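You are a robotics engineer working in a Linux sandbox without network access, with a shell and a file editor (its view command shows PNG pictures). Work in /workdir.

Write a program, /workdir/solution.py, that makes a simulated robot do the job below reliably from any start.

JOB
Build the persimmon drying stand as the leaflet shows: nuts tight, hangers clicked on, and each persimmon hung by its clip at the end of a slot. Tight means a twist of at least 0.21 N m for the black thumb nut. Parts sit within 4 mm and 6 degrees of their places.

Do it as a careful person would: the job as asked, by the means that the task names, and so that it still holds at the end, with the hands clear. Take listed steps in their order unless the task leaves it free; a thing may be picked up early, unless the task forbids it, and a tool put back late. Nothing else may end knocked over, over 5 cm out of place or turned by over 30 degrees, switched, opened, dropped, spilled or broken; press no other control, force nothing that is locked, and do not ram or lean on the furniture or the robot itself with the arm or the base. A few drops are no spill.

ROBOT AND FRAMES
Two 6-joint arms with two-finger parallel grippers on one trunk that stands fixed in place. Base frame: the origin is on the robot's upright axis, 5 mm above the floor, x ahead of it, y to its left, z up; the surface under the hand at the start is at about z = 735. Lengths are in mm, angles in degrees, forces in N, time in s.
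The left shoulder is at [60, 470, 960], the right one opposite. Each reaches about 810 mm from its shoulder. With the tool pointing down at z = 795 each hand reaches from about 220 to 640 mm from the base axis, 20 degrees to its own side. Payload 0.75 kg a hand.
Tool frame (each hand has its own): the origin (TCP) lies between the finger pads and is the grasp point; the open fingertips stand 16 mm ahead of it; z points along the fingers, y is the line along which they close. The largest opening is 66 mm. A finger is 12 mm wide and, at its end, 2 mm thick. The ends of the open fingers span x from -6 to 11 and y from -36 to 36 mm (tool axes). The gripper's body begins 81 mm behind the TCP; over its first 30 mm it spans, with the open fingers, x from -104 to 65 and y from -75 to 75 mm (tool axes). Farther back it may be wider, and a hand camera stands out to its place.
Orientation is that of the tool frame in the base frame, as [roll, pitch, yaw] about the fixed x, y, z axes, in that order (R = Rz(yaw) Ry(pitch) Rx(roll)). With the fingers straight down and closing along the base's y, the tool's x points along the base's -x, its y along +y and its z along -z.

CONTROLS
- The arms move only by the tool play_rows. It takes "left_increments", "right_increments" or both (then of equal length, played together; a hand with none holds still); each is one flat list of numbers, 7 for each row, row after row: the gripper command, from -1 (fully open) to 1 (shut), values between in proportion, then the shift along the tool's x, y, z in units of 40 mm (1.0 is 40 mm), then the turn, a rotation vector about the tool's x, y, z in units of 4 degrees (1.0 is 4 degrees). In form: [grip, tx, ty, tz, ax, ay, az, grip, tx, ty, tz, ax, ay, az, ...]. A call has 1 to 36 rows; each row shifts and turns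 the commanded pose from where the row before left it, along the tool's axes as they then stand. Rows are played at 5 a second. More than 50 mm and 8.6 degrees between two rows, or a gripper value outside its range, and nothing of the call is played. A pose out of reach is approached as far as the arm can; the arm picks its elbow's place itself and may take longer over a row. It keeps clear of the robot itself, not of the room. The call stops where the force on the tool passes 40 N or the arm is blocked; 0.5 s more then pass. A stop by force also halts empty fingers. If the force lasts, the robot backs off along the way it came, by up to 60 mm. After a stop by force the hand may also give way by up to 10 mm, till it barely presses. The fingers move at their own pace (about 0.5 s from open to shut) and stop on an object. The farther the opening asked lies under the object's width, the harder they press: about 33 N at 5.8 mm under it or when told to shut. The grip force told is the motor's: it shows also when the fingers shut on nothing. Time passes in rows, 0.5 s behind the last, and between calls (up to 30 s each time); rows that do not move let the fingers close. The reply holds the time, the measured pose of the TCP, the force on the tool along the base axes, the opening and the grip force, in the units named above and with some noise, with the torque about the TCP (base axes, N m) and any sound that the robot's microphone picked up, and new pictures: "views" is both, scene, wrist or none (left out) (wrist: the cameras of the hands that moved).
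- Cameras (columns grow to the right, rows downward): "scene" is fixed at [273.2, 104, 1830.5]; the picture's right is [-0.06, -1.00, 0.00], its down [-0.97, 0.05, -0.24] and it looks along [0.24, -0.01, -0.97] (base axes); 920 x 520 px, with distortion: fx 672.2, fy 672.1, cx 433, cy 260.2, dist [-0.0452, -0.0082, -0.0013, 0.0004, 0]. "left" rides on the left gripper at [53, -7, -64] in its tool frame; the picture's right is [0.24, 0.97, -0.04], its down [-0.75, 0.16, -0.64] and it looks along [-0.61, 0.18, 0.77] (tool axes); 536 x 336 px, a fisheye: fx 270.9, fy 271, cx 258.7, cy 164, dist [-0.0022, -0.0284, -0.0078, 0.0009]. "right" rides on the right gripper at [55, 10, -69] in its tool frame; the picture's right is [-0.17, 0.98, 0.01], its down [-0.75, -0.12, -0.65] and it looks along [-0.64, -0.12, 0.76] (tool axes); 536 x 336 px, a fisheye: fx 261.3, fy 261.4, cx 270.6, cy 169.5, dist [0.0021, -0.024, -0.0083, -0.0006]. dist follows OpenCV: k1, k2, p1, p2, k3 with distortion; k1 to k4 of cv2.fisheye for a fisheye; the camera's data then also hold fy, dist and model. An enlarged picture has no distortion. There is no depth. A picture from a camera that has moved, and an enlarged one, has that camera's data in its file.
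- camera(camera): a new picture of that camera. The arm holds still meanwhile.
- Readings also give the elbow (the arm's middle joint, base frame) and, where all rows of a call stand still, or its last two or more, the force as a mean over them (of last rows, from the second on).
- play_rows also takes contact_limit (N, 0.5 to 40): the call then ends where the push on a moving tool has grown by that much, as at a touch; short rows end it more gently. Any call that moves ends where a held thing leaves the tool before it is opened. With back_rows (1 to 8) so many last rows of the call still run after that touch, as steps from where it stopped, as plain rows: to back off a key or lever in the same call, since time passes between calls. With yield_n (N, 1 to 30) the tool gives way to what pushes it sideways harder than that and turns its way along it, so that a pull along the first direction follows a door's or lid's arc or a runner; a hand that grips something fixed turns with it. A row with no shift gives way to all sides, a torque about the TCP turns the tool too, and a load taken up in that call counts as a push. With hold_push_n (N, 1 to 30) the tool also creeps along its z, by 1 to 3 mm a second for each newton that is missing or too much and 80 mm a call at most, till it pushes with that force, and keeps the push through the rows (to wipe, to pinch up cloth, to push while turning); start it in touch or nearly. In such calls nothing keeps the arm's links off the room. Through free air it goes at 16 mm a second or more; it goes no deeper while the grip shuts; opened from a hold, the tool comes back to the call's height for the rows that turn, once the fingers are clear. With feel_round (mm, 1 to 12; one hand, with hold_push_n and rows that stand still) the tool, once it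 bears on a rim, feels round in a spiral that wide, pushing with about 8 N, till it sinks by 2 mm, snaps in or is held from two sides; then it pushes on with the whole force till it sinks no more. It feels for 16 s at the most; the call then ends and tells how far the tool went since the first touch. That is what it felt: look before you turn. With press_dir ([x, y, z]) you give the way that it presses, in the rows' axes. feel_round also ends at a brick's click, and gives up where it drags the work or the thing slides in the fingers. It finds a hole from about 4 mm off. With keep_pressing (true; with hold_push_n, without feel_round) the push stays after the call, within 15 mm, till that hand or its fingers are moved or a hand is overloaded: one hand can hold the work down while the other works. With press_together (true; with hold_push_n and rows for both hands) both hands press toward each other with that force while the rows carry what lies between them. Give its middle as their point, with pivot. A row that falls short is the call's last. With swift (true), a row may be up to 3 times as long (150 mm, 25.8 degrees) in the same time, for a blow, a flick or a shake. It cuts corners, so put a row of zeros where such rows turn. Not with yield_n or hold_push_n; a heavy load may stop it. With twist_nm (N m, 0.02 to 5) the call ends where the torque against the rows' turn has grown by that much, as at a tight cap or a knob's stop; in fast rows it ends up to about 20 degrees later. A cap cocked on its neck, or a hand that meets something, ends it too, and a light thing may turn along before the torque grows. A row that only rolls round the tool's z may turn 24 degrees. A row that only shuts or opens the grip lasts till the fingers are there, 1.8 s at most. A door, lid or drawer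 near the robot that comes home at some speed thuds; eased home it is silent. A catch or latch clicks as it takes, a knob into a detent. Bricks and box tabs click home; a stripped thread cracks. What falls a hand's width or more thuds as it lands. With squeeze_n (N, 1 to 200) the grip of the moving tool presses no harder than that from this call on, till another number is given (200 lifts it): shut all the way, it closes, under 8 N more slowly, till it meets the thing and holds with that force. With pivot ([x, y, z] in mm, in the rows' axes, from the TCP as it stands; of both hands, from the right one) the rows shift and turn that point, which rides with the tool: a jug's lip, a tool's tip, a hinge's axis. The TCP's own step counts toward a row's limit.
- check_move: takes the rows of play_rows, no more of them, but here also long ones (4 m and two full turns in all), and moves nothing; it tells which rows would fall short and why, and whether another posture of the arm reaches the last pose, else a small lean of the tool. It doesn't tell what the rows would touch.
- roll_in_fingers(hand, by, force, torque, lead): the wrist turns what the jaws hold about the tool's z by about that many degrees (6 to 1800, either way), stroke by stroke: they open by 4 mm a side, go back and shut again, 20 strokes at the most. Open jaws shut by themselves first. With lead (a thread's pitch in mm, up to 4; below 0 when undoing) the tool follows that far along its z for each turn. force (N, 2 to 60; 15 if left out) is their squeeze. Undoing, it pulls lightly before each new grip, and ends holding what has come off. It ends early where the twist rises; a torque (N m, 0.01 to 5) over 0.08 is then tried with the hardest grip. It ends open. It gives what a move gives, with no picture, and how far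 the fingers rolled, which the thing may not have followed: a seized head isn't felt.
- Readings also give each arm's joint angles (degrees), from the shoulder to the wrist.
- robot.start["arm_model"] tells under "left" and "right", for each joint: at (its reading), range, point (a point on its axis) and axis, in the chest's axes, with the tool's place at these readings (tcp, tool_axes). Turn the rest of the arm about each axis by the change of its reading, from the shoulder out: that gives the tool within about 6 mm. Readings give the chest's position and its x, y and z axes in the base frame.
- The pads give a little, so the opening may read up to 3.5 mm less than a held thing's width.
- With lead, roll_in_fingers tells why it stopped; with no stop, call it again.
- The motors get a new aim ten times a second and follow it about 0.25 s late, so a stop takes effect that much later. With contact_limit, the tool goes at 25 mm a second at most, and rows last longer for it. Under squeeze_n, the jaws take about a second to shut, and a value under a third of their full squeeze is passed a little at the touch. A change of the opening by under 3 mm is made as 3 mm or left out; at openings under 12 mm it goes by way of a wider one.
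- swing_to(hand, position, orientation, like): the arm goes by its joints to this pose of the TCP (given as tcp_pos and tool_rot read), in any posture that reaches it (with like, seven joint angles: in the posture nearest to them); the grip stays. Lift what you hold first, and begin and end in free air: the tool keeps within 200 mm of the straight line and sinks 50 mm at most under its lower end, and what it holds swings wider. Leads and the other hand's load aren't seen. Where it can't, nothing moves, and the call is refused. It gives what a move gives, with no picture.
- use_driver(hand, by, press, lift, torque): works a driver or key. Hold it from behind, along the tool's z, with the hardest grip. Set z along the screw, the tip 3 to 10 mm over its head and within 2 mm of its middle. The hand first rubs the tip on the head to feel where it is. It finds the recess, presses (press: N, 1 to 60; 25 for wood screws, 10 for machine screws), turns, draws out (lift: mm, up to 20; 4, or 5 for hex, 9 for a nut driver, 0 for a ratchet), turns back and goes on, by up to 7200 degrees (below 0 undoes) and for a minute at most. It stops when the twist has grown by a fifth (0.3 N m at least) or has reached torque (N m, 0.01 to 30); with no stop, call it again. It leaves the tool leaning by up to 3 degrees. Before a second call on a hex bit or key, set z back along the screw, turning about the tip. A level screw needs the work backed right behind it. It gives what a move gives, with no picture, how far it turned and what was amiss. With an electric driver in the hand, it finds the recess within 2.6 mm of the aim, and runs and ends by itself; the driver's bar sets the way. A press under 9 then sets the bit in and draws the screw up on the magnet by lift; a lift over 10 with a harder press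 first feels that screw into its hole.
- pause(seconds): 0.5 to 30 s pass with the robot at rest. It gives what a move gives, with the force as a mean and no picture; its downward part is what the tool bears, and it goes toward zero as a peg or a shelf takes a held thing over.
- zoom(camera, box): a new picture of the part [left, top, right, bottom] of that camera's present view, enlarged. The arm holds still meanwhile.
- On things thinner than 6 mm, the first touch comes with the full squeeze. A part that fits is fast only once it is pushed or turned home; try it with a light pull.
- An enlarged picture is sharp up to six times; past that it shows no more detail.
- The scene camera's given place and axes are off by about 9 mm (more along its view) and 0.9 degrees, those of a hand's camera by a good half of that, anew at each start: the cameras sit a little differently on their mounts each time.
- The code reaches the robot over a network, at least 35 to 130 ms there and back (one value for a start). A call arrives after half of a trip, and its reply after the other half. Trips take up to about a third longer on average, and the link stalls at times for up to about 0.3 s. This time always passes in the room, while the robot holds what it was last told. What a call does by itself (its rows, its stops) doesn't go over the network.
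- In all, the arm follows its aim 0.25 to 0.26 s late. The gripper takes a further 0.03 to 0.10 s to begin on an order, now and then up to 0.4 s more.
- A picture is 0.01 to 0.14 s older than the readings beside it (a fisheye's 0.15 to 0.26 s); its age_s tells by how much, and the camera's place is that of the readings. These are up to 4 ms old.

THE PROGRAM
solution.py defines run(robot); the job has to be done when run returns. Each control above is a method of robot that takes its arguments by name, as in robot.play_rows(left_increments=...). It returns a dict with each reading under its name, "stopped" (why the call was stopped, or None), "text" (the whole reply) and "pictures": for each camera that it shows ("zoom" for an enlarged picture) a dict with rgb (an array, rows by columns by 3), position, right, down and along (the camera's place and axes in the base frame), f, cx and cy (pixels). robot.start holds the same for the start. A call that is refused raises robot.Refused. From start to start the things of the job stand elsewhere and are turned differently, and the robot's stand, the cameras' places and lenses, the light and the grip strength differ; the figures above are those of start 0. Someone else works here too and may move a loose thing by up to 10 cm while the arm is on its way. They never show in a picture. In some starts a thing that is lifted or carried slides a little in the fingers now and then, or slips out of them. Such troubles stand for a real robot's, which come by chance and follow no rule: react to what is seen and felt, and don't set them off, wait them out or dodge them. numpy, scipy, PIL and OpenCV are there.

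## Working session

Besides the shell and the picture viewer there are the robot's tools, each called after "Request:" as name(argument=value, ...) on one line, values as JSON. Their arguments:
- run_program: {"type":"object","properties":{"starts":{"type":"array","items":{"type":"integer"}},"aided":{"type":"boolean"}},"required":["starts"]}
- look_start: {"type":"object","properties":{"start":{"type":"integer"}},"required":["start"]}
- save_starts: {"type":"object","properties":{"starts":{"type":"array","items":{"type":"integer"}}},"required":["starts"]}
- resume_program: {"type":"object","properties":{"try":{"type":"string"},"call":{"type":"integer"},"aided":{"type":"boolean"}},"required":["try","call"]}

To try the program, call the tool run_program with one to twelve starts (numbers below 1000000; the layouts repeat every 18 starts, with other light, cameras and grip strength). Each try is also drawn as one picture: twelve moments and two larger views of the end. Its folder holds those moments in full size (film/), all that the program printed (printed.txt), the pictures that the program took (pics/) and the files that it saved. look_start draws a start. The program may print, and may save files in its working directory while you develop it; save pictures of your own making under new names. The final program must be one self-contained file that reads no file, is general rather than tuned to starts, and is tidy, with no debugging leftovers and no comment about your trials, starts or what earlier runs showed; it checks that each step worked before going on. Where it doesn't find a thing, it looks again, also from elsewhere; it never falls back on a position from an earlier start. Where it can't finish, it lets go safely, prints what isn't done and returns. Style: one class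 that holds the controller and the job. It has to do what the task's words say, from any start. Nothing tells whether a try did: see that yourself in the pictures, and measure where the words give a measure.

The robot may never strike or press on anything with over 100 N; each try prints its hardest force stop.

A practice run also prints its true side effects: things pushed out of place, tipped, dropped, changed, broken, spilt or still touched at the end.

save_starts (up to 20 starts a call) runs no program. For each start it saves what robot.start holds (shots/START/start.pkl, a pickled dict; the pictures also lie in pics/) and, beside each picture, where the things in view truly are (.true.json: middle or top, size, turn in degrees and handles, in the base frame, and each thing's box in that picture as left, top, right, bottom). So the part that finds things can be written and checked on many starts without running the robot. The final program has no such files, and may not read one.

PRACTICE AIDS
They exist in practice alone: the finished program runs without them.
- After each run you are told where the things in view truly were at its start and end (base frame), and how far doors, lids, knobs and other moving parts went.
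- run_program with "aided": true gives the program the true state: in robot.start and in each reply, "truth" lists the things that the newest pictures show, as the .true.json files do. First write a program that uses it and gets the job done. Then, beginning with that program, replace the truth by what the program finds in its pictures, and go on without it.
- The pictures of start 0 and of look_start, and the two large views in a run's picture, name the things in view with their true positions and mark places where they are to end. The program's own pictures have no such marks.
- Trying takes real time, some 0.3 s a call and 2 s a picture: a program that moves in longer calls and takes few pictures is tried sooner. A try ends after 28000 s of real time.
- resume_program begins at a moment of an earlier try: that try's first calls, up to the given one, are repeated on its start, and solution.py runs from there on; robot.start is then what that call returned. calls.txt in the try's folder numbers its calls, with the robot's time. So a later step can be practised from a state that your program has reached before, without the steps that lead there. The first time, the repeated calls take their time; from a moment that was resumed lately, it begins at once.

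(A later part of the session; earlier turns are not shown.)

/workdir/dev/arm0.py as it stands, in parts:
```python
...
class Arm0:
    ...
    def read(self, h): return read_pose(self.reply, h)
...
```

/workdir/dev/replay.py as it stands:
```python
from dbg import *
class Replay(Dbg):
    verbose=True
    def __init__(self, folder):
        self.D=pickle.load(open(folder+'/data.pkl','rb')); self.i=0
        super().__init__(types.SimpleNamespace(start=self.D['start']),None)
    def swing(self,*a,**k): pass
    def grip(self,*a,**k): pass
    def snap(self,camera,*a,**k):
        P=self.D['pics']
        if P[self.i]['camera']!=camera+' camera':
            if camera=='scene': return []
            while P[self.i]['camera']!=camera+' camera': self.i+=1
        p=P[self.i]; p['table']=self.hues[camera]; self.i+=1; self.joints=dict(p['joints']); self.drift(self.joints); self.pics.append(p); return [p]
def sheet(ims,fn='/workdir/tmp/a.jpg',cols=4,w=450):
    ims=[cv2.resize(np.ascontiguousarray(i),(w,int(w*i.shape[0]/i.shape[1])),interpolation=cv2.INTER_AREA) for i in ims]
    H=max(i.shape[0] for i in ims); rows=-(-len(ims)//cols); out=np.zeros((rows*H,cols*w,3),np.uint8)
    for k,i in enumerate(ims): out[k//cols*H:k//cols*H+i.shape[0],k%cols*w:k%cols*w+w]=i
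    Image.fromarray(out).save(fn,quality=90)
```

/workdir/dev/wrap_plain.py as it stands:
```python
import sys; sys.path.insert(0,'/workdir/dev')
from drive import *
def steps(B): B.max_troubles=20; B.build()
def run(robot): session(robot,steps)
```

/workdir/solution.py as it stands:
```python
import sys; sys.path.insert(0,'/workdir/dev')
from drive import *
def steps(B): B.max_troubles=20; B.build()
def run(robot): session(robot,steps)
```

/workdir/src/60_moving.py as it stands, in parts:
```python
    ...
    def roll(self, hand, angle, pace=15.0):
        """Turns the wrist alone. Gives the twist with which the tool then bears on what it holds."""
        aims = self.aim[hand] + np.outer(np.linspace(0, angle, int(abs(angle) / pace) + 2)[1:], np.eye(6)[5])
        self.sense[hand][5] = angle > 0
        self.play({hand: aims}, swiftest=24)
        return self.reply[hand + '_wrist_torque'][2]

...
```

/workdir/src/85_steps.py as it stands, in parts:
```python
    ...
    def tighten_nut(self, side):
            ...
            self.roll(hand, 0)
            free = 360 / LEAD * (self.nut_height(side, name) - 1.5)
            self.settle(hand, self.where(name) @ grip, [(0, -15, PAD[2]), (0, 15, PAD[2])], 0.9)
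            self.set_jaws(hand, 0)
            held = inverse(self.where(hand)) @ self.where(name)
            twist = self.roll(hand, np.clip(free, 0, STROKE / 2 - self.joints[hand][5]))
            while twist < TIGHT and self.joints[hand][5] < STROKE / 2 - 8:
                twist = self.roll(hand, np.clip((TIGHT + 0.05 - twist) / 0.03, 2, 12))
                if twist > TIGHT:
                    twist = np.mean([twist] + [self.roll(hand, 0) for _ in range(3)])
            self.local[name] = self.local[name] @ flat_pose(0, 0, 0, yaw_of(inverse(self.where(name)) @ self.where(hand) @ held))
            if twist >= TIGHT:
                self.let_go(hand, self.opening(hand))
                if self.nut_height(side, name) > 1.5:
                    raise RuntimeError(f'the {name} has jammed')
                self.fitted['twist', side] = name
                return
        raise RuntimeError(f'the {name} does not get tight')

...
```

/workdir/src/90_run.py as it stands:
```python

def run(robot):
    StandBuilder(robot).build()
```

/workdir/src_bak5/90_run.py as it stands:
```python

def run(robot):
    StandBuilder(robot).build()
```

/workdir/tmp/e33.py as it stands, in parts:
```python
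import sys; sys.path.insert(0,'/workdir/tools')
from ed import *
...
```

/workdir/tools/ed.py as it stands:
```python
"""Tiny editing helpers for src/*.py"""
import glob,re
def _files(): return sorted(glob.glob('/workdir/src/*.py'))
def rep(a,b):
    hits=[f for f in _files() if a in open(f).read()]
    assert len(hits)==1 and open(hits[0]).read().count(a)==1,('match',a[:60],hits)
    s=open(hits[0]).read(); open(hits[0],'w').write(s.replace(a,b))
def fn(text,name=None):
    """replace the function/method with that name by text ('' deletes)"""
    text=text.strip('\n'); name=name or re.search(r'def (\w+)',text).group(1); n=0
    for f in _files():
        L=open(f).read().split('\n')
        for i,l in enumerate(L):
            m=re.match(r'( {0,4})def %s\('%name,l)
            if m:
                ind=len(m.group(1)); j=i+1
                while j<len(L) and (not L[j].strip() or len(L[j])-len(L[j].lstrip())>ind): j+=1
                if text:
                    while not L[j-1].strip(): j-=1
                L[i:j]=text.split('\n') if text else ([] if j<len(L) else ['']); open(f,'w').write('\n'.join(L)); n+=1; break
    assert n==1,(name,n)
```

```bash
cd /workdir && cat > tmp/e34.py <<'E'
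import sys; sys.path.insert(0,'/workdir/tools')
from ed import *
rep('''                if twist > TIGHT:
                    twist = np.mean([twist] + [self.roll(hand, 0) for _ in range(3)])''','''                if twist >= TIGHT:
                    twist = np.mean([twist, self.roll(hand, 0), self.roll(hand, 0)])''')
E
python3 tmp/e34.py; cp solution.py dev/wrap_plain.py; cat src/*.py > solution.py; cp -r src src_bak6
python3 - <<'E'
import ast,re,collections
s=open('/workdir/solution.py').read(); t=ast.parse(s)
L=s.split('\n'); print(len(L),'lines; longest',max(map(len,L)),[i+1 for i,l in enumerate(L) if len(l)>130])
words=collections.Counter(re.findall(r'[A-Za-z_]\w*',s))
defs=[n.name for n in ast.walk(t) if isinstance(n,(ast.FunctionDef,ast.ClassDef))]
tops=[x.id for n in t.body if isinstance(n,ast.Assign) for tg in n.targets for x in ast.walk(tg) if isinstance(x,ast.Name)]
imps=[a.asname or a.name for n in t.body if isinstance(n,(ast.Import,ast.ImportFrom)) for a in n.names]
print('unused',[n for n in defs+tops+imps if words[n]<2])
for f in ast.walk(t):
    if isinstance(f,ast.FunctionDef):
        st={x.id for x in ast.walk(f) if isinstance(x,ast.Name) and isinstance(x.ctx,ast.Store)}|{a.arg for a in f.args.args}
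        ld={x.id for x in ast.walk(f) if isinstance(x,ast.Name) and isinstance(x.ctx,ast.Load)}
        u=st-ld-{'_','self'}
        if u: print(f.name,u)
for i,l in enumerate(L):
    if l.strip().startswith('# ----') : print(i+1,repr(L[i-2][:30]),repr(L[i-1][:30]),l.strip()[-40:])
print(re.findall(r'.*(?:open\(|pickle|truth|trial|debug|start \d).*',s))
E
```

```text
1889 lines; longest 129 []
unused ['run', '__init__']
19 '' '' ---------------------------------- poses
95 '' '' ----------------------------------- arms
178 '' '' --------------------------------- shapes
313 '' '' ------------------------------- pictures
473 '' '' -------------------------------- the job
594 '        self.doubt_everything(' '' lter's state; entry 0 is the kit's scale
721 '        return [(solids, view ' '' # ---- seeing
1045 '                return' '            guesses = []' # ---- moving
1253 '' '' # ---- handling parts
1542 '                return name, p' "        raise RuntimeError(f't" # ---- the steps of the job
[]
```

```bash
cd /workdir && python3 - <<'E'
import glob
for f in ['40_state','50_seeing','60_moving','70_handling','80_job']:
    p=f'/workdir/src/{f}.py'; s=open(p).read(); open(p,'w').write(s.strip('\n')+'\n\n')
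p='/workdir/src/85_steps.py'; s=open(p).read(); open(p,'w').write(s.strip('\n')+'\n\n\n')
p='/workdir/src/90_run.py'; s=open(p).read(); open(p,'w').write(s.strip('\n')+'\n')
E
cat src/*.py > solution.py; python3 - <<'E'
L=open('/workdir/solution.py').read().split('\n')
for i,l in enumerate(L):
    if l.startswith('    def ') and L[i-1].strip() and not L[i-1].strip().startswith('@'): print('no blank',i+1,l)
    if l.startswith('    ') and not L[i-1] and not L[i-2]: print('double',i+1,l)
    if l.startswith(('def ','class ')) and (L[i-1] or L[i-2]) and not L[i-1].startswith('@'): print('top',i+1,l,'|',L[i-2][-20:])
    if l!=l.rstrip(): print('trailing',i+1)
E
python3 -c "import solution"; md5sum solution.py
```

```text
top 21 def unit(v): | -------------- poses
top 315 def camera_pose(picture): | ----------- pictures
1bed97cb89633670c5019586783aafbd  solution.py
```

Request:
run_program(starts=[1000,1001,1002,1003,1004,1005,1006,1007])

```text
start 1000: the program ran to its end; ended at 1913 s after 1287 calls; force stops 0; side effects: none; picture: runs/063_start1000/film.png
truly, at the start (base frame, mm): drying stand sole middle [566.0, 6.0, 748.0], turned -80.0 degrees; notched beam middle [409.0, 13.0, 746.0], turned -80.0 degrees; stand post middle [648.0, -217.0, 819.0], turned -88.0 degrees; stand post middle [713.0, -212.0, 819.0], turned 95.0 degrees; peeled persimmon middle [324.0, 104.0, 773.0], turned -95.0 degrees; peeled persimmon middle [417.0, 264.0, 773.0], turned -71.0 degrees; peeled persimmon middle [566.0, 269.0, 773.0], turned -70.0 degrees; peeled persimmon middle [416.0, 397.0, 773.0], turned -75.0 degrees; peeled persimmon middle [480.0, 333.0, 773.0], turned -72.0 degrees; peeled persimmon middle [573.0, 356.0, 773.0], turned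 -61.0 degrees; black thumb nut middle [344.0, -126.0, 743.0], turned -120.0 degrees; black thumb nut middle [431.0, -231.0, 743.0], turned -99.0 degrees; green fruit hanger middle [418.0, -352.0, 751.0], turned -13.0 degrees; green fruit hanger middle [572.0, -331.0, 751.0], turned -1.0 degrees; green fruit hanger middle [697.0, -378.0, 751.0], turned 28.0 degrees; post block middle [681.0, -215.0, 748.0], turned -85.0 degrees
truly, at the end (base frame, mm): drying stand sole middle [348.0, -1.0, 748.0], turned -88.0 degrees; notched beam middle [348.0, -2.0, 878.0], turned -88.0 degrees; stand post middle [352.0, -138.0, 819.0], turned -179.0 degrees; stand post middle [344.0, 136.0, 819.0], turned -178.0 degrees; peeled persimmon middle [296.0, 69.0, 862.0], turned -94.0 degrees; peeled persimmon middle [400.0, -73.0, 862.0], turned -39.0 degrees; peeled persimmon middle [398.0, 0.0, 862.0], turned -128.0 degrees; peeled persimmon middle [300.0, -77.0, 862.0], turned 170.0 degrees; peeled persimmon middle [396.0, 73.0, 862.0], turned -57.0 degrees; peeled persimmon middle [298.0, -3.0, 862.0], turned -127.0 degrees; black thumb nut middle [344.0, 136.0, 898.0], turned -55.0 degrees; black thumb nut middle [352.0, -139.0, 898.0], turned 24.0 degrees; green fruit hanger middle [350.0, -75.0, 886.0], turned -89.0 degrees; green fruit hanger middle [348.0, -2.0, 886.0], turned 92.0 degrees; green fruit hanger middle [346.0, 71.0, 886.0], turned 91.0 degrees
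mount_beam: the beam has not stayed where it was put
mount_beam: the beam or its place is not to be seen
recover: the arm was stopped: stopped in row 16 (left hand): the arm was blocked (hand on the other arm); the commanded pose is now the measured one
hang_persimmon: the arm was stopped: stopped in row 9 (left hand): the held thing left the tool; the commanded pose is now the measured one

start 1001: the program ran to its end; ended at 1716 s after 1125 calls; force stops 0; side effects: none; picture: runs/063_start1001/film.png
truly, at the start (base frame, mm): drying stand sole middle [586.0, -63.0, 757.0], turned -99.0 degrees; notched beam middle [432.0, -67.0, 755.0], turned -109.0 degrees; stand post middle [514.0, -300.0, 833.0], turned 75.0 degrees; stand post middle [580.0, -318.0, 833.0], turned -19.0 degrees; peeled persimmon middle [468.0, 181.0, 784.0], turned -81.0 degrees; peeled persimmon middle [546.0, 175.0, 784.0], turned -113.0 degrees; peeled persimmon middle [645.0, 155.0, 784.0], turned -115.0 degrees; peeled persimmon middle [469.0, 267.0, 784.0], turned -80.0 degrees; peeled persimmon middle [569.0, 269.0, 784.0], turned -95.0 degrees; peeled persimmon middle [693.0, 280.0, 784.0], turned -84.0 degrees; black thumb nut middle [321.0, -179.0, 751.0], turned -103.0 degrees; black thumb nut middle [370.0, -271.0, 751.0], turned -93.0 degrees; green fruit hanger middle [401.0, -475.0, 761.0], turned 9.0 degrees; green fruit hanger middle [510.0, -457.0, 761.0], turned 11.0 degrees; green fruit hanger middle [597.0, -479.0, 761.0], turned 8.0 degrees; post block middle [547.0, -309.0, 757.0], turned -105.0 degrees
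truly, at the end (base frame, mm): drying stand sole middle [342.0, -9.0, 757.0], turned -90.0 degrees; notched beam middle [342.0, -9.0, 896.0], turned -90.0 degrees; stand post middle [342.0, -155.0, 833.0], turned 90.0 degrees; stand post middle [342.0, 137.0, 833.0], turned -1.0 degrees; peeled persimmon middle [289.0, -87.0, 879.0], turned 143.0 degrees; peeled persimmon middle [395.0, -9.0, 879.0], turned -7.0 degrees; peeled persimmon middle [290.0, 68.0, 879.0], turned -119.0 degrees; peeled persimmon middle [395.0, -87.0, 879.0], turned 158.0 degrees; peeled persimmon middle [395.0, 68.0, 879.0], turned -143.0 degrees; peeled persimmon middle [289.0, -9.0, 879.0], turned -98.0 degrees; black thumb nut middle [342.0, 137.0, 917.0], turned -69.0 degrees; black thumb nut middle [342.0, -155.0, 917.0], turned 40.0 degrees; green fruit hanger middle [342.0, -87.0, 904.0], turned -90.0 degrees; green fruit hanger middle [342.0, -9.0, 904.0], turned 90.0 degrees; green fruit hanger middle [343.0, 69.0, 904.0], turned 90.0 degrees

start 1002: the program ran to its end; ended at 1595 s after 1080 calls; force stops 0; side effects: none; picture: runs/063_start1002/film.png
truly, at the start (base frame, mm): drying stand sole middle [610.0, 43.0, 753.0], turned -88.0 degrees; notched beam middle [486.0, 31.0, 751.0], turned -92.0 degrees; stand post middle [548.0, -174.0, 820.0], turned 71.0 degrees; stand post middle [606.0, -192.0, 820.0], turned 165.0 degrees; peeled persimmon middle [353.0, 296.0, 777.0], turned -80.0 degrees; peeled persimmon middle [442.0, 317.0, 777.0], turned -109.0 degrees; peeled persimmon middle [572.0, 314.0, 777.0], turned -61.0 degrees; peeled persimmon middle [360.0, 406.0, 777.0], turned -80.0 degrees; peeled persimmon middle [647.0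, 309.0, 777.0], turned -95.0 degrees; peeled persimmon middle [543.0, 399.0, 777.0], turned -88.0 degrees; black thumb nut middle [490.0, -166.0, 749.0], turned -68.0 degrees; black thumb nut middle [447.0, -188.0, 749.0], turned -60.0 degrees; green fruit hanger middle [351.0, -211.0, 757.0], turned 17.0 degrees; green fruit hanger middle [539.0, -343.0, 757.0], turned -5.0 degrees; green fruit hanger middle [606.0, -343.0, 757.0], turned 12.0 degrees; post block middle [577.0, -183.0, 753.0], turned -107.0 degrees
truly, at the end (base frame, mm): drying stand sole middle [351.0, 27.0, 753.0], turned -89.0 degrees; notched beam middle [351.0, 26.0, 876.0], turned 91.0 degrees; stand post middle [354.0, -101.0, 820.0], turned 90.0 degrees; stand post middle [348.0, 155.0, 820.0], turned -180.0 degrees; peeled persimmon middle [399.0, -41.0, 861.0], turned -38.0 degrees; peeled persimmon middle [398.0, 28.0, 861.0], turned 161.0 degrees; peeled persimmon middle [396.0, 96.0, 861.0], turned -101.0 degrees; peeled persimmon middle [306.0, -43.0, 861.0], turned 159.0 degrees; peeled persimmon middle [303.0, 94.0, 861.0], turned -93.0 degrees; peeled persimmon middle [305.0, 25.0, 861.0], turned 178.0 degrees; black thumb nut middle [348.0, 155.0, 894.0], turned -46.0 degrees; black thumb nut middle [354.0, -101.0, 894.0], turned -8.0 degrees; green fruit hanger middle [353.0, -42.0, 883.0], turned 91.0 degrees; green fruit hanger middle [351.0, 26.0, 883.0], turned 91.0 degrees; green fruit hanger middle [350.0, 95.0, 883.0], turned 91.0 degrees

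start 1003: the program ran to its end; ended at 1896 s after 1171 calls; force stops 0; side effects: none; picture: runs/063_start1003/film.png
truly, at the start (base frame, mm): drying stand sole middle [578.0, 43.0, 761.0], turned -76.0 degrees; notched beam middle [415.0, 16.0, 759.0], turned -86.0 degrees; stand post middle [539.0, -197.0, 833.0], turned 89.0 degrees; stand post middle [605.0, -197.0, 833.0], turned 89.0 degrees; peeled persimmon middle [349.0, 239.0, 787.0], turned -87.0 degrees; peeled persimmon middle [516.0, 293.0, 787.0], turned -92.0 degrees; peeled persimmon middle [662.0, 245.0, 787.0], turned -85.0 degrees; peeled persimmon middle [348.0, 315.0, 787.0], turned -124.0 degrees; peeled persimmon middle [478.0, 387.0, 787.0], turned -74.0 degrees; peeled persimmon middle [608.0, 373.0, 787.0], turned -53.0 degrees; black thumb nut middle [362.0, -185.0, 756.0], turned -119.0 degrees; black thumb nut middle [468.0, -199.0, 756.0], turned -93.0 degrees; green fruit hanger middle [348.0, -375.0, 764.0], turned -33.0 degrees; green fruit hanger middle [679.0, -362.0, 764.0], turned 17.0 degrees; green fruit hanger middle [478.0, -377.0, 764.0], turned -4.0 degrees; post block middle [572.0, -197.0, 761.0], turned -91.0 degrees
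truly, at the end (base frame, mm): drying stand sole middle [362.0, 22.0, 761.0], turned -90.0 degrees; notched beam middle [362.0, 22.0, 893.0], turned 89.0 degrees; stand post middle [361.0, -117.0, 833.0], turned 90.0 degrees; stand post middle [363.0, 161.0, 833.0], turned 89.0 degrees; peeled persimmon middle [313.0, 97.0, 877.0], turned 166.0 degrees; peeled persimmon middle [412.0, -53.0, 877.0], turned -174.0 degrees; peeled persimmon middle [413.0, 22.0, 877.0], turned -109.0 degrees; peeled persimmon middle [413.0, 95.0, 877.0], turned -7.0 degrees; peeled persimmon middle [311.0, -51.0, 877.0], turned -71.0 degrees; peeled persimmon middle [312.0, 22.0, 877.0], turned -106.0 degrees; black thumb nut middle [361.0, -117.0, 913.0], turned 163.0 degrees; black thumb nut middle [363.0, 161.0, 913.0], turned 74.0 degrees; green fruit hanger middle [362.0, -52.0, 901.0], turned -91.0 degrees; green fruit hanger middle [363.0, 96.0, 901.0], turned 89.0 degrees; green fruit hanger middle [362.0, 22.0, 901.0], turned -91.0 degrees
lay_out: the arm was stopped: stopped in row 8 (left hand): the held thing left the tool; the commanded pose is now the measured one
hang_persimmon: the arm was stopped: stopped in row 7 (left hand): the held thing left the tool; the commanded pose is now the measured one
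hang_persimmon: the arm was stopped: stopped in row 8 (left hand): the held thing left the tool; the commanded pose is now the measured one
hang_persimmon: the persimmon 2 has slipped

start 1004: the program ran to its end; ended at 2020 s after 1284 calls; force stops 0; side effects: none; picture: runs/063_start1004/film.png
truly, at the start (base frame, mm): drying stand sole middle [529.0, 162.0, 757.0], turned -80.0 degrees; notched beam middle [401.0, 111.0, 755.0], turned -76.0 degrees; stand post middle [546.0, -66.0, 830.0], turned 101.0 degrees; stand post middle [611.0, -53.0, 830.0], turned 101.0 degrees; peeled persimmon middle [336.0, 349.0, 783.0], turned -76.0 degrees; peeled persimmon middle [421.0, 371.0, 783.0], turned -81.0 degrees; peeled persimmon middle [559.0, 394.0, 783.0], turned -83.0 degrees; peeled persimmon middle [250.0, 386.0, 783.0], turned -77.0 degrees; peeled persimmon middle [391.0, 460.0, 783.0], turned -85.0 degrees; peeled persimmon middle [637.0, 482.0, 783.0], turned -84.0 degrees; black thumb nut middle [455.0, -111.0, 752.0], turned -28.0 degrees; black thumb nut middle [352.0, -115.0, 752.0], turned -59.0 degrees; green fruit hanger middle [452.0, -284.0, 760.0], turned -26.0 degrees; green fruit hanger middle [572.0, -228.0, 760.0], turned 20.0 degrees; green fruit hanger middle [643.0, -247.0, 760.0], turned 29.0 degrees; post block middle [579.0, -59.0, 757.0], turned -79.0 degrees
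truly, at the end (base frame, mm): drying stand sole middle [355.0, -9.0, 757.0], turned -89.0 degrees; notched beam middle [355.0, -9.0, 890.0], turned -89.0 degrees; stand post middle [359.0, -149.0, 830.0], turned 91.0 degrees; stand post middle [352.0, 130.0, 830.0], turned -179.0 degrees; peeled persimmon middle [305.0, -9.0, 874.0], turned -138.0 degrees; peeled persimmon middle [408.0, -82.0, 874.0], turned 150.0 degrees; peeled persimmon middle [404.0, 67.0, 874.0], turned -158.0 degrees; peeled persimmon middle [406.0, -7.0, 874.0], turned 155.0 degrees; peeled persimmon middle [307.0, -85.0, 874.0], turned 144.0 degrees; peeled persimmon middle [303.0, 66.0, 874.0], turned -128.0 degrees; black thumb nut middle [352.0, 130.0, 910.0], turned 67.0 degrees; black thumb nut middle [359.0, -148.0, 910.0], turned 27.0 degrees; green fruit hanger middle [357.0, -83.0, 898.0], turned -89.0 degrees; green fruit hanger middle [355.0, -9.0, 898.0], turned 91.0 degrees; green fruit hanger middle [354.0, 66.0, 898.0], turned 91.0 degrees
start_nut: the nut 2 is askew in the fingers
start_nut: the nut 2 was not seen to catch the thread, and has been turned back

start 1005: the program ran to its end; ended at 1615 s after 1097 calls; force stops 0; side effects: none; picture: runs/063_start1005/film.png
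truly, at the start (base frame, mm): drying stand sole middle [591.0, 103.0, 746.0], turned -95.0 degrees; notched beam middle [446.0, 111.0, 744.0], turned -84.0 degrees; stand post middle [543.0, -181.0, 811.0], turned 87.0 degrees; stand post middle [602.0, -184.0, 811.0], turned 87.0 degrees; peeled persimmon middle [319.0, 213.0, 769.0], turned -79.0 degrees; peeled persimmon middle [528.0, 311.0, 769.0], turned -97.0 degrees; peeled persimmon middle [599.0, 300.0, 769.0], turned -102.0 degrees; peeled persimmon middle [306.0, 367.0, 769.0], turned -103.0 degrees; peeled persimmon middle [508.0, 388.0, 769.0], turned -89.0 degrees; peeled persimmon middle [612.0, 443.0, 769.0], turned -103.0 degrees; black thumb nut middle [373.0, -105.0, 741.0], turned -58.0 degrees; black thumb nut middle [433.0, -121.0, 741.0], turned -66.0 degrees; green fruit hanger middle [475.0, -366.0, 749.0], turned -14.0 degrees; green fruit hanger middle [584.0, -353.0, 749.0], turned 32.0 degrees; green fruit hanger middle [737.0, -210.0, 749.0], turned 19.0 degrees; post block middle [573.0, -183.0, 746.0], turned -93.0 degrees
truly, at the end (base frame, mm): drying stand sole middle [351.0, -5.0, 746.0], turned -91.0 degrees; notched beam middle [351.0, -4.0, 865.0], turned -91.0 degrees; stand post middle [349.0, -129.0, 811.0], turned 88.0 degrees; stand post middle [353.0, 120.0, 811.0], turned 178.0 degrees; peeled persimmon middle [395.0, -71.0, 850.0], turned -51.0 degrees; peeled persimmon middle [396.0, -6.0, 850.0], turned -173.0 degrees; peeled persimmon middle [305.0, -4.0, 850.0], turned -144.0 degrees; peeled persimmon middle [397.0, 62.0, 850.0], turned 177.0 degrees; peeled persimmon middle [304.0, -69.0, 850.0], turned 161.0 degrees; peeled persimmon middle [306.0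, 64.0, 850.0], turned -141.0 degrees; black thumb nut middle [349.0, -129.0, 883.0], turned 42.0 degrees; black thumb nut middle [353.0, 120.0, 883.0], turned 134.0 degrees; green fruit hanger middle [349.0, -71.0, 872.0], turned -91.0 degrees; green fruit hanger middle [351.0, -4.0, 872.0], turned 89.0 degrees; green fruit hanger middle [352.0, 62.0, 872.0], turned 89.0 degrees
hang_persimmon: the persimmon 2 is not where it was
hang_persimmon: the arm was stopped: stopped in row 35 (left hand): the held thing left the tool; the commanded pose is now the measured one

start 1006: the program ran to its end; ended at 1225 s after 596 calls; force stops 0; side effects: none; picture: runs/063_start1006/film.png
truly, at the start (base frame, mm): drying stand sole middle [566.0, -1.0, 760.0], turned -97.0 degrees; notched beam middle [425.0, 5.0, 757.0], turned -90.0 degrees; stand post middle [538.0, -249.0, 833.0], turned 87.0 degrees; stand post middle [604.0, -252.0, 833.0], turned 176.0 degrees; peeled persimmon middle [363.0, 212.0, 786.0], turned -127.0 degrees; peeled persimmon middle [523.0, 241.0, 786.0], turned -82.0 degrees; peeled persimmon middle [651.0, 213.0, 786.0], turned -101.0 degrees; peeled persimmon middle [471.0, 313.0, 786.0], turned -67.0 degrees; peeled persimmon middle [558.0, 339.0, 786.0], turned -84.0 degrees; peeled persimmon middle [658.0, 359.0, 786.0], turned -93.0 degrees; black thumb nut middle [404.0, -214.0, 754.0], turned -59.0 degrees; black thumb nut middle [351.0, -148.0, 754.0], turned -112.0 degrees; green fruit hanger middle [417.0, -389.0, 763.0], turned 0.0 degrees; green fruit hanger middle [503.0, -394.0, 763.0], turned 1.0 degrees; green fruit hanger middle [593.0, -416.0, 763.0], turned 4.0 degrees; post block middle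 [571.0, -251.0, 760.0], turned -93.0 degrees
truly, at the end (base frame, mm): drying stand sole middle [347.0, 0.0, 760.0], turned -89.0 degrees; notched beam middle [348.0, 0.0, 894.0], turned -89.0 degrees; stand post middle [349.0, -140.0, 833.0], turned 91.0 degrees; stand post middle [345.0, 141.0, 833.0], turned -179.0 degrees; peeled persimmon middle [328.0, 282.0, 786.0], turned -71.0 degrees; peeled persimmon middle [523.0, 241.0, 786.0], turned -82.0 degrees; peeled persimmon middle [651.0, 213.0, 786.0], turned -101.0 degrees; peeled persimmon middle [471.0, 313.0, 786.0], turned -67.0 degrees; peeled persimmon middle [558.0, 339.0, 786.0], turned -84.0 degrees; peeled persimmon middle [658.0, 359.0, 786.0], turned -93.0 degrees; black thumb nut middle [541.0, 466.0, 754.0], turned 40.0 degrees; black thumb nut middle [362.0, -195.0, 754.0], turned -63.0 degrees; green fruit hanger middle [417.0, -389.0, 763.0], turned 0.0 degrees; green fruit hanger middle [503.0, -394.0, 763.0], turned 1.0 degrees; green fruit hanger middle [593.0, -416.0, 763.0], turned 4.0 degrees
lay_out: the nut 1 is not where it was
start_nut: the nut 1 is not where it was
start_nut: the nut 1 is not where it was
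start_nut: the nut 1 is not where it was
start_nut: the nut 1 is not where it was
start_nut: the nut 1 is not where it was
start_nut: the nut 1 is not where it was
start_nut: the nut 1 is not where it was
start_nut: the nut 1 is not where it was
start_nut: the nut 1 is not where it was
start_nut: the nut 1 is not where it was
Not done: nut -1
Not done: twist -1
Not done: nut 1
Not done: twist 1
Not done: hanger -1
Not done: hanger 0
Not done: hanger 1
Not done: persimmon -1 1
Not done: persimmon 0 1
Not done: persimmon 1 1
Not done: persimmon -1 -1
Not done: persimmon 0 -1
Not done: persimmon 1 -1
Not done: inspection

start 1007: the program ran to its end; ended at 1721 s after 1133 calls; force stops 0; side effects: none; picture: runs/063_start1007/film.png
truly, at the start (base frame, mm): drying stand sole middle [596.0, 95.0, 746.0], turned -83.0 degrees; notched beam middle [456.0, 32.0, 744.0], turned -84.0 degrees; stand post middle [578.0, -150.0, 821.0], turned 91.0 degrees; stand post middle [645.0, -155.0, 821.0], turned -3.0 degrees; peeled persimmon middle [343.0, 255.0, 773.0], turned -107.0 degrees; peeled persimmon middle [479.0, 320.0, 773.0], turned -92.0 degrees; peeled persimmon middle [617.0, 329.0, 773.0], turned -122.0 degrees; peeled persimmon middle [386.0, 367.0, 773.0], turned -110.0 degrees; peeled persimmon middle [494.0, 452.0, 773.0], turned -90.0 degrees; peeled persimmon middle [595.0, 420.0, 773.0], turned -101.0 degrees; black thumb nut middle [338.0, -48.0, 741.0], turned -75.0 degrees; black thumb nut middle [398.0, -97.0, 741.0], turned -62.0 degrees; green fruit hanger middle [477.0, -343.0, 750.0], turned 2.0 degrees; green fruit hanger middle [562.0, -294.0, 750.0], turned -15.0 degrees; green fruit hanger middle [689.0, -282.0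, 750.0], turned -7.0 degrees; post block middle [612.0, -152.0, 746.0], turned -93.0 degrees
truly, at the end (base frame, mm): drying stand sole middle [346.0, -11.0, 746.0], turned -91.0 degrees; notched beam middle [345.0, -11.0, 882.0], turned -91.0 degrees; stand post middle [344.0, -153.0, 821.0], turned 88.0 degrees; stand post middle [347.0, 131.0, 821.0], turned 88.0 degrees; peeled persimmon middle [397.0, -13.0, 865.0], turned -136.0 degrees; peeled persimmon middle [396.0, -88.0, 865.0], turned 158.0 degrees; peeled persimmon middle [293.0, -86.0, 865.0], turned -148.0 degrees; peeled persimmon middle [398.0, 63.0, 865.0], turned 161.0 degrees; peeled persimmon middle [294.0, -11.0, 865.0], turned -105.0 degrees; peeled persimmon middle [294.0, 64.0, 865.0], turned -152.0 degrees; black thumb nut middle [347.0, 131.0, 902.0], turned 157.0 degrees; black thumb nut middle [344.0, -153.0, 902.0], turned -117.0 degrees; green fruit hanger middle [344.0, -87.0, 890.0], turned -91.0 degrees; green fruit hanger middle [345.0, -11.0, 890.0], turned 89.0 degrees; green fruit hanger middle [346.0, 64.0, 890.0], turned 89.0 degrees
```

```bash
cd /workdir; ls runs/063_start1006 runs/063_start1006/pics | head -30; ls runs/063_start1006/pics | wc -l; cat tools/cl; grep -n zoom runs/063_start1006/calls.txt | sed -n '95,175p' | awk '{print $1,$2}' | tr '\n' ';'
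```

```text
runs/063_start1006:
calls.txt
film
film.png
pics
printed.txt
solution.py

runs/063_start1006/pics:
000_left.json
000_left.png
000_right.json
000_right.png
000_scene.json
000_scene.png
006_zoom.json
006_zoom.png
007_zoom.json
007_zoom.png
008_zoom.json
008_zoom.png
009_zoom.json
009_zoom.png
010_zoom.json
010_zoom.png
011_zoom.json
011_zoom.png
012_zoom.json
012_zoom.png
016_zoom.json
474
#!/usr/bin/env python3
"""cl RUN a b : calls with durations and picture numbers"""
import sys,glob,re
d='/workdir/runs/'+sys.argv[1]; P=sorted(int(re.search(r'(\d+)_zoom',f).group(1)) for f in glob.glob(d+'/pics/*_zoom.png')); k=0; t0=0; out=[]
for l in open(d+'/calls.txt'):
    n,t,_,c=l.split()[:4]; n=int(n); t=float(t)
    s=f'z{P[k]}' if c=='zoom' else (f'S{n}' if c=='swing_to' else f'{t-t0:.1f}'); k+=c=='zoom'; t0=t
    if int(sys.argv[2])<=n<=int(sys.argv[3]): out.append(s)
print(*out)
280:280 571.7;284:284 583.9;286:286 586.4;287:287 586.5;308:308 607.1;309:309 607.2;310:310 607.4;314:314 621.5;315:315 621.6;321:321 631.2;325:325 643.1;327:327 645.5;328:328 645.6;329:329 646.3;347:347 664.2;348:348 664.3;349:349 664.5;354:354 684.0;355:355 684.3;356:356 684.4;361:361 696.8;362:362 697.0;363:363 697.1;364:364 697.2;365:365 697.4;366:366 697.5;367:367 697.6;370:370 707.7;373:373 713.6;378:378 736.4;379:379 736.6;380:380 736.9;385:385 749.5;386:386 749.6;387:387 749.7;388:388 749.9;389:389 750.0;390:390 750.1;391:391 750.3;394:394 763.5;397:397 768.7;401:401 785.5;402:402 785.8;403:403 786.1;408:408 798.7;409:409 798.8;410:410 798.9;411:411 799.1;412:412 799.2;413:413 799.4;414:414 799.5;417:417 812.7;420:420 818.0;424:424 833.6;427:427 837.5;432:432 861.7;433:433 861.9;434:434 862.0;439:439 874.6;440:440 874.7;441:441 874.9;442:442 875.0;443:443 875.1;444:444 875.3;445:445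 875.4;448:448 884.8;451:451 890.6;455:455 913.4;456:456 913.7;457:457 913.8;462:462 926.2;463:463 926.3;464:464 926.5;465:465 926.6;466:466 926.7;467:467 926.9;468:468 927.0;471:471 937.2;474:474 943.2;479:479 967.0;480:480 967.3;
```

View /workdir/runs/063_start1006/film.png

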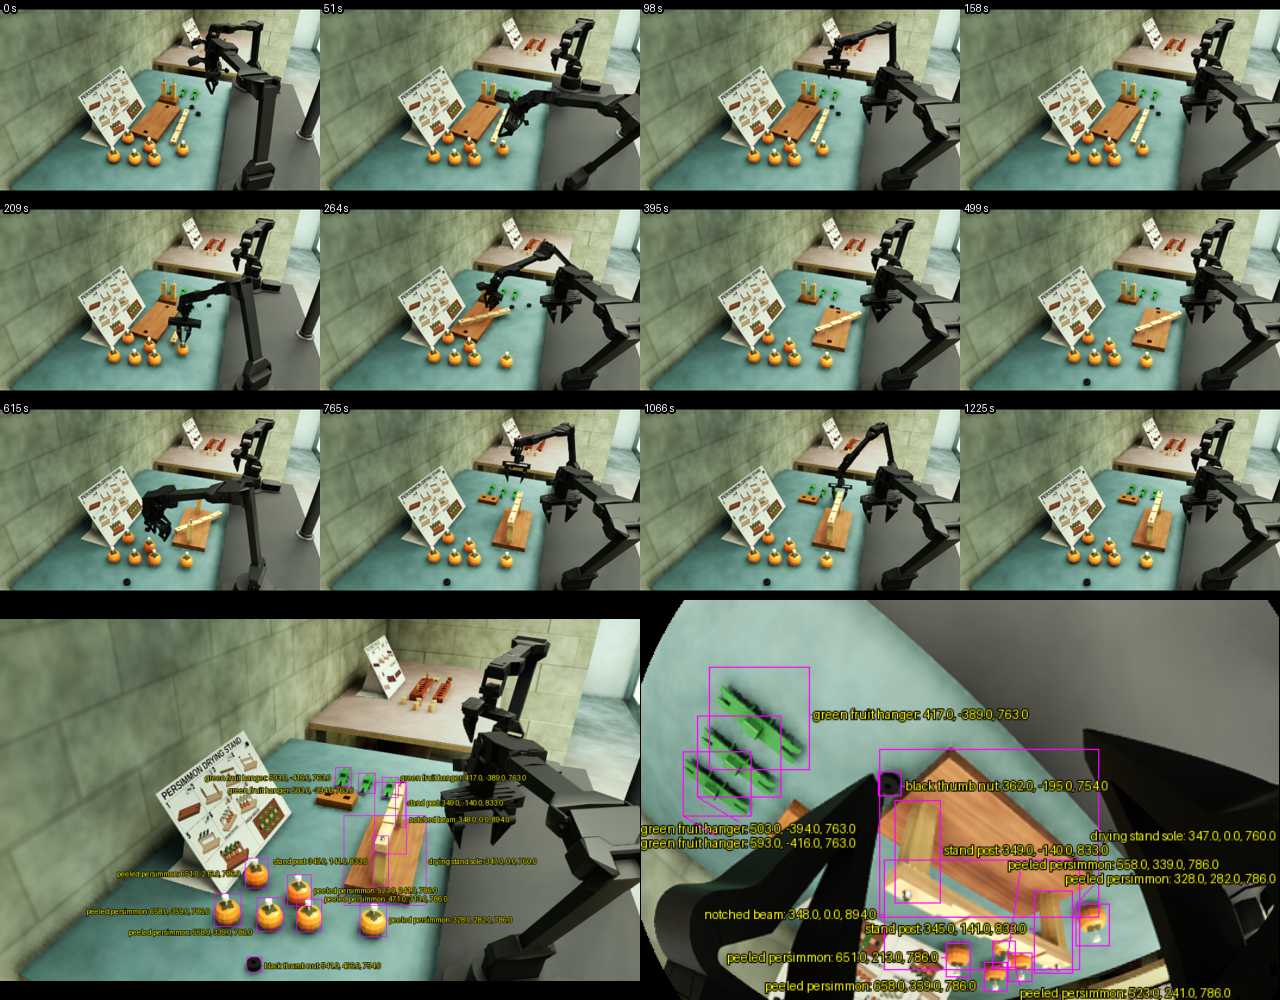

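```bash
cd /workdir && tools/cl 063_start1006 354 460; cat > tools/ps <<'E'
#!/usr/bin/env python3
"""ps RUN ids... : sheet of a run's zoom pictures"""
import sys,cv2,numpy as np
ims=[]
for i in sys.argv[2:]:
    im=cv2.imread(f'/workdir/runs/{sys.argv[1]}/pics/{int(i):03d}_zoom.png'); k=300/max(im.shape[:2]); im=cv2.resize(im,None,fx=k,fy=k,interpolation=cv2.INTER_AREA)
    o=np.zeros((302,302,3),np.uint8); o[:im.shape[0],:im.shape[1]]=im; cv2.putText(o,i,(3,16),0,.55,(0,255,255),2); ims.append(o)
while len(ims)%4: ims.append(0*ims[0])
cv2.imwrite('/workdir/tmp/a.jpg',np.vstack([np.hstack(ims[i:i+4]) for i in range(0,len(ims),4)]))
E
chmod +x tools/ps
```

```text
z392 z393 z394 S357 S358 3.5 6.9 z399 z400 z401 z402 z403 z404 z405 6.4 3.6 z408 1.7 4.1 z411 12.3 1.5 8.1 0.8 z417 z418 z419 S381 S382 3.4 7.1 z424 z425 z426 z427 z428 z429 z430 6.3 6.8 z433 1.5 3.4 z437 11.4 1.5 3.8 z441 z442 z443 S404 S405 3.4 7.2 z448 z449 z450 z451 z452 z453 z454 6.3 6.8 z458 1.5 3.7 z461 4.7 8.2 2.6 z465 1.4 2.4 z468 11.6 1.4 8.1 2.9 z474 z475 z476 S435 S436 3.5 7.1 z481 z482 z483 z484 z485 z486 z487 5.9 3.4 z490 1.4 4.3 z493 13.2 1.4 8.1 z498 z499 z500 S458 S459 3.4
```

```bash
cd /workdir && tools/ps 063_start1006 392 393 394 408 411 417 418 419 441 443 474 498
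```

```text
(no output)
```

View /workdir/tmp/a.jpg

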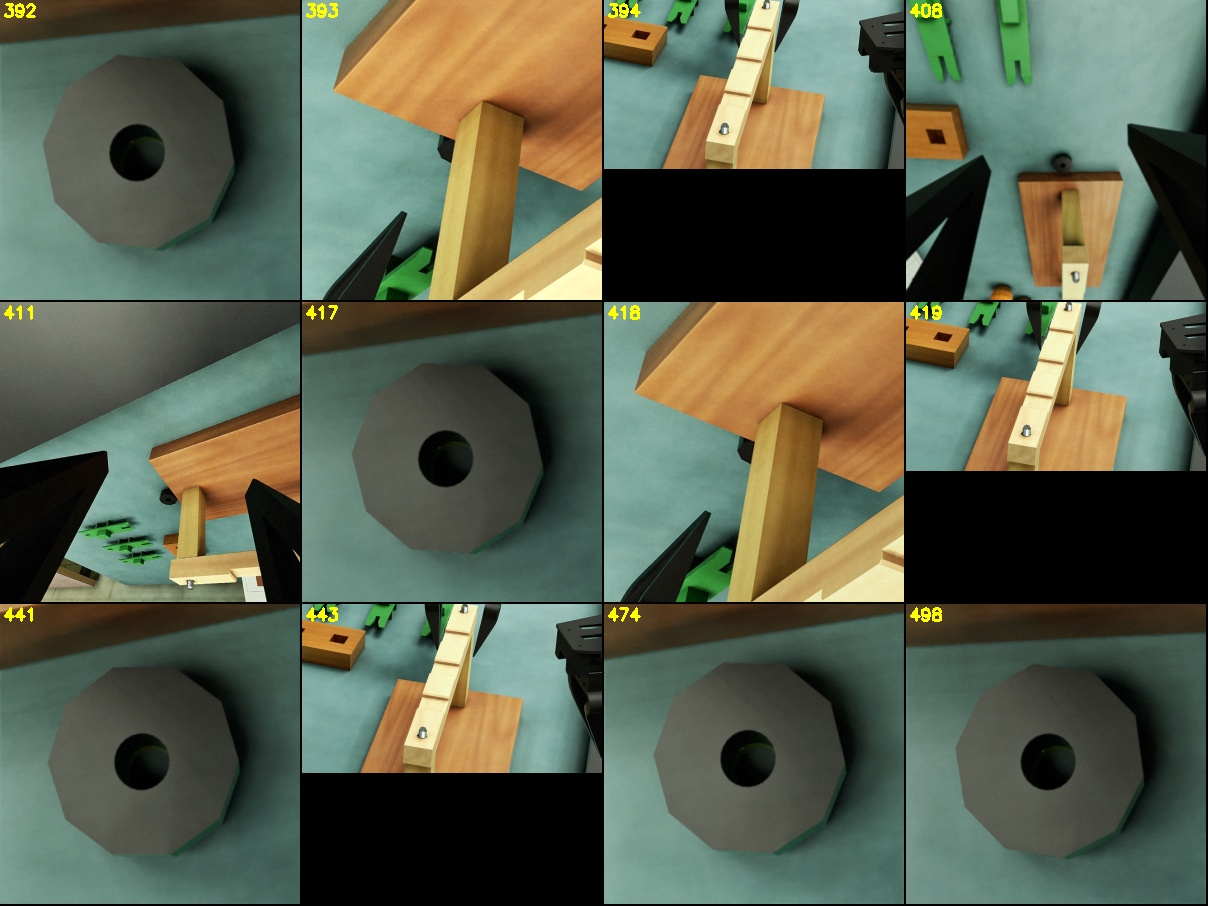

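```bash
cd /workdir && cat dev/t32.py | head -30; ls dev | tr '\n' ' '; cat runs/063_start1006/pics/392_zoom.json; cat dev/core.py | head -5; cat dev/dbg.py | head -60
```

```text
from drive import *
from replay import sheet
def loadck(run,tag):
    d=pickle.load(open(f'/workdir/runs/{run}/ck_{tag}.pkl','rb')); d.pop('n'); B=Dbg.__new__(Dbg); B.__dict__.update(d); B.f=sys.stdout; B.t0=time.time(); B.pics=[]
    if 'hues' not in d: B.hues={c:table_hue(p) for c,p in pickle.load(open(f'/workdir/runs/{run}/survey.pkl','rb'))['start']['pictures'].items()} if 'lenses' not in d else {c:table_hue(p) for c,p in d['lenses'].items()}
    return B
def hued(B,P):
    for p in P: p['table']=B.hues[p['camera'].split()[0]]
if __name__=='__main__':
    B=loadck('034_start2','end'); ims=[]
    for f in sorted(glob.glob('/workdir/runs/034_start2/se_*.pkl')):
        mem,names,P,a=pickle.load(open(f,'rb')); B.recall(mem); print(f[-10:],a[0].ravel(),[p['camera'][0] for p in P])
        for p in P[:2]:
            if p['camera'][0]=='s' and len(ims)>2: continue
            im=p['rgb'].copy(); s=PLINTH[0][0]
            for e in s['edges']:
                Q=carry(B.view(p),np.linspace(*np.maximum(s['corners'][e],[-1e3,-1e3,B.where('table')[2,3]]),60)); Q=Q[Q[:,2]>5]
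                if len(Q)>1: cv2.polylines(im,[np.round(project(p,Q)).astype(np.int32)],False,(255,255,0),2)
            ims.append(im)
    sheet(ims[:12],w=380)
__pycache__ allsv.sh arm0.py dbg.py dims.py drive.py fitdev.py fo_all.py geo.py kin.py lg.py lk.py plot.py qs.py replay.py sab.py sab2.py se.py se_all.py ses.py sv.py t1.py t10.py t11.py t12.py t13.py t14.py t15.py t16.py t17.py t18.py t19.py t2.py t20.py t21.py t22.py t23.py t24.py t25.py t26.py t27.py t28.py t29.py t3.py t30.py t31.py t32.py t33.py t34.py t35.py t4.py t5.py t6.py t60.py t61.py t62.py t63.py t64.py t65.py t66.py t67.py t68.py t7.py t70.py t71.py t72.py t73.py t74.py t75.py t76.py t77.py t78.py t79.py t8.py t80.py t81.py t82.py t83.py t84.py t85.py t9.py vis.py wrap_full.py wrap_plain.py wrap_res.py wrap_sab.py wrap_tow.py {"position": [373.7, -215.2, 898.6], "right": [0.9909, 0.0544, -0.1227], "down": [0.0643, -0.9949, 0.0783], "along": [-0.1178, -0.0855, -0.9894], "f": 1441.7, "cx": 238.2, "cy": 657.9, "age_s": 0.228}"""Development wrapper: logging, truth comparison, overlays."""
import os
os.environ['OMP_NUM_THREADS']='1'; os.environ['OPENBLAS_NUM_THREADS']='1'
import glob, pickle, time, types, sys
from PIL import Image
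core = types.ModuleType('core'); SRC=''.join(open(f).read() for f in sorted(glob.glob('/workdir/src/*.py')))
import linecache; linecache.cache['core.py']=(len(SRC),None,SRC.splitlines(True),'core.py')
exec(compile(SRC,'core.py','exec'),core.__dict__); sys.modules['core']=core
from core import *
np.set_printoptions(precision=2, suppress=True, linewidth=220)
def truth_things(tr):
    out=[]
    for t in tr or []:
        k=t['name'].split()[-1]
        if k in COUNT: out.append((k,np.array(t['centre']),t['yaw']+(90 if k in('hanger','block') else 0),t['tilt']))
    return out
class Dbg(StandBuilder):
    draw=False; keep=False
    def __init__(self, robot, out='log.txt'):
        self.f=open(out,'w') if out else sys.stdout; self.pics=[]; self.t0=time.time(); self.count=0; self.truth=robot.start.get('truth'); self.quiet=0
        super().__init__(robot)
    def log(self,*a): print(f"[{time.time()-self.t0:4.0f} {self.reply['clock']:5.0f}]",*[round(float(x),2) if isinstance(x,(float,np.floating)) else x for x in a],file=self.f,flush=True)
    def overlay(self,p,names=None,fn=None,hands=False):
        im=p['rgb'].copy(); view=inverse(self.where(p['camera'],p['joints']))
        for n in names or self.known():
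            m=outline(p,SHAPES[kind_of(n)],view@self.sized(self.where(n,p['joints'])),self.scenery(p),most=500,spacing=5)
            for u,v in np.round(m['pixels']).astype(int): im[v,u]=(255,0,255)
        if hands:
            for solids,T in self.scenery(p)[len(self.known()):]:
                for s in solids:
                    for e in s['edges']:
                        P=carry(T,np.linspace(*s['corners'][e],20)); P=P[P[:,2]>5]
                        if len(P)>1: cv2.polylines(im,[np.round(project(p,P)).astype(np.int32)],False,(255,255,0))
        if p['camera']!='scene camera': im=im[::-1,::-1]
        if fn: Image.fromarray(im).save(fn)
        return im
    def compare(self,names=None):
        th=truth_things(self.truth); out=[]
        for n in names or self.parts:
            if n not in self.parent: out.append((n,None)); continue
            k=kind_of(n); S=SKINS[k]; c=self.point(n,(S.min(0)+S.max(0))/2); T=self.where(n)
            c2=[t for t in th if t[0]==k]
            if not c2: continue
            t=min(c2,key=lambda t:np.linalg.norm(t[1]-c))
            out.append((n,np.r_[c-t[1],wrap(yaw_of(T)-t[2],PERIOD[k]) if k!='persimmon' else 0,tilt_of(T)-t[3]]))
        return out
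    def snap(self,*a,**k):
        r=super().snap(*a,**k)
        for p in r:
            p['id']=self.count; self.count+=1
            if self.keep: self.pics.append(p)
        return r
    def fit(self,names,pictures,*a,**k):
        q=super().fit(names,pictures,*a,**k)
        if not self.quiet: print(f"{names[0] if len(names)==1 else len(names)}@{','.join(str(p['id'])+p['camera'][0] for p in pictures) if len(pictures)<5 else 'all'}:{q:.2f}",end=' ',file=self.f)
        return q
    def search(self,names,pictures,*a,**k):
        t=time.time(); r=super().search(names,pictures,*a,**k)
        if not self.quiet: self.log('search',names[0],r,time.time()-t)
        return rcat: dev/core.py: No such file or directory
```

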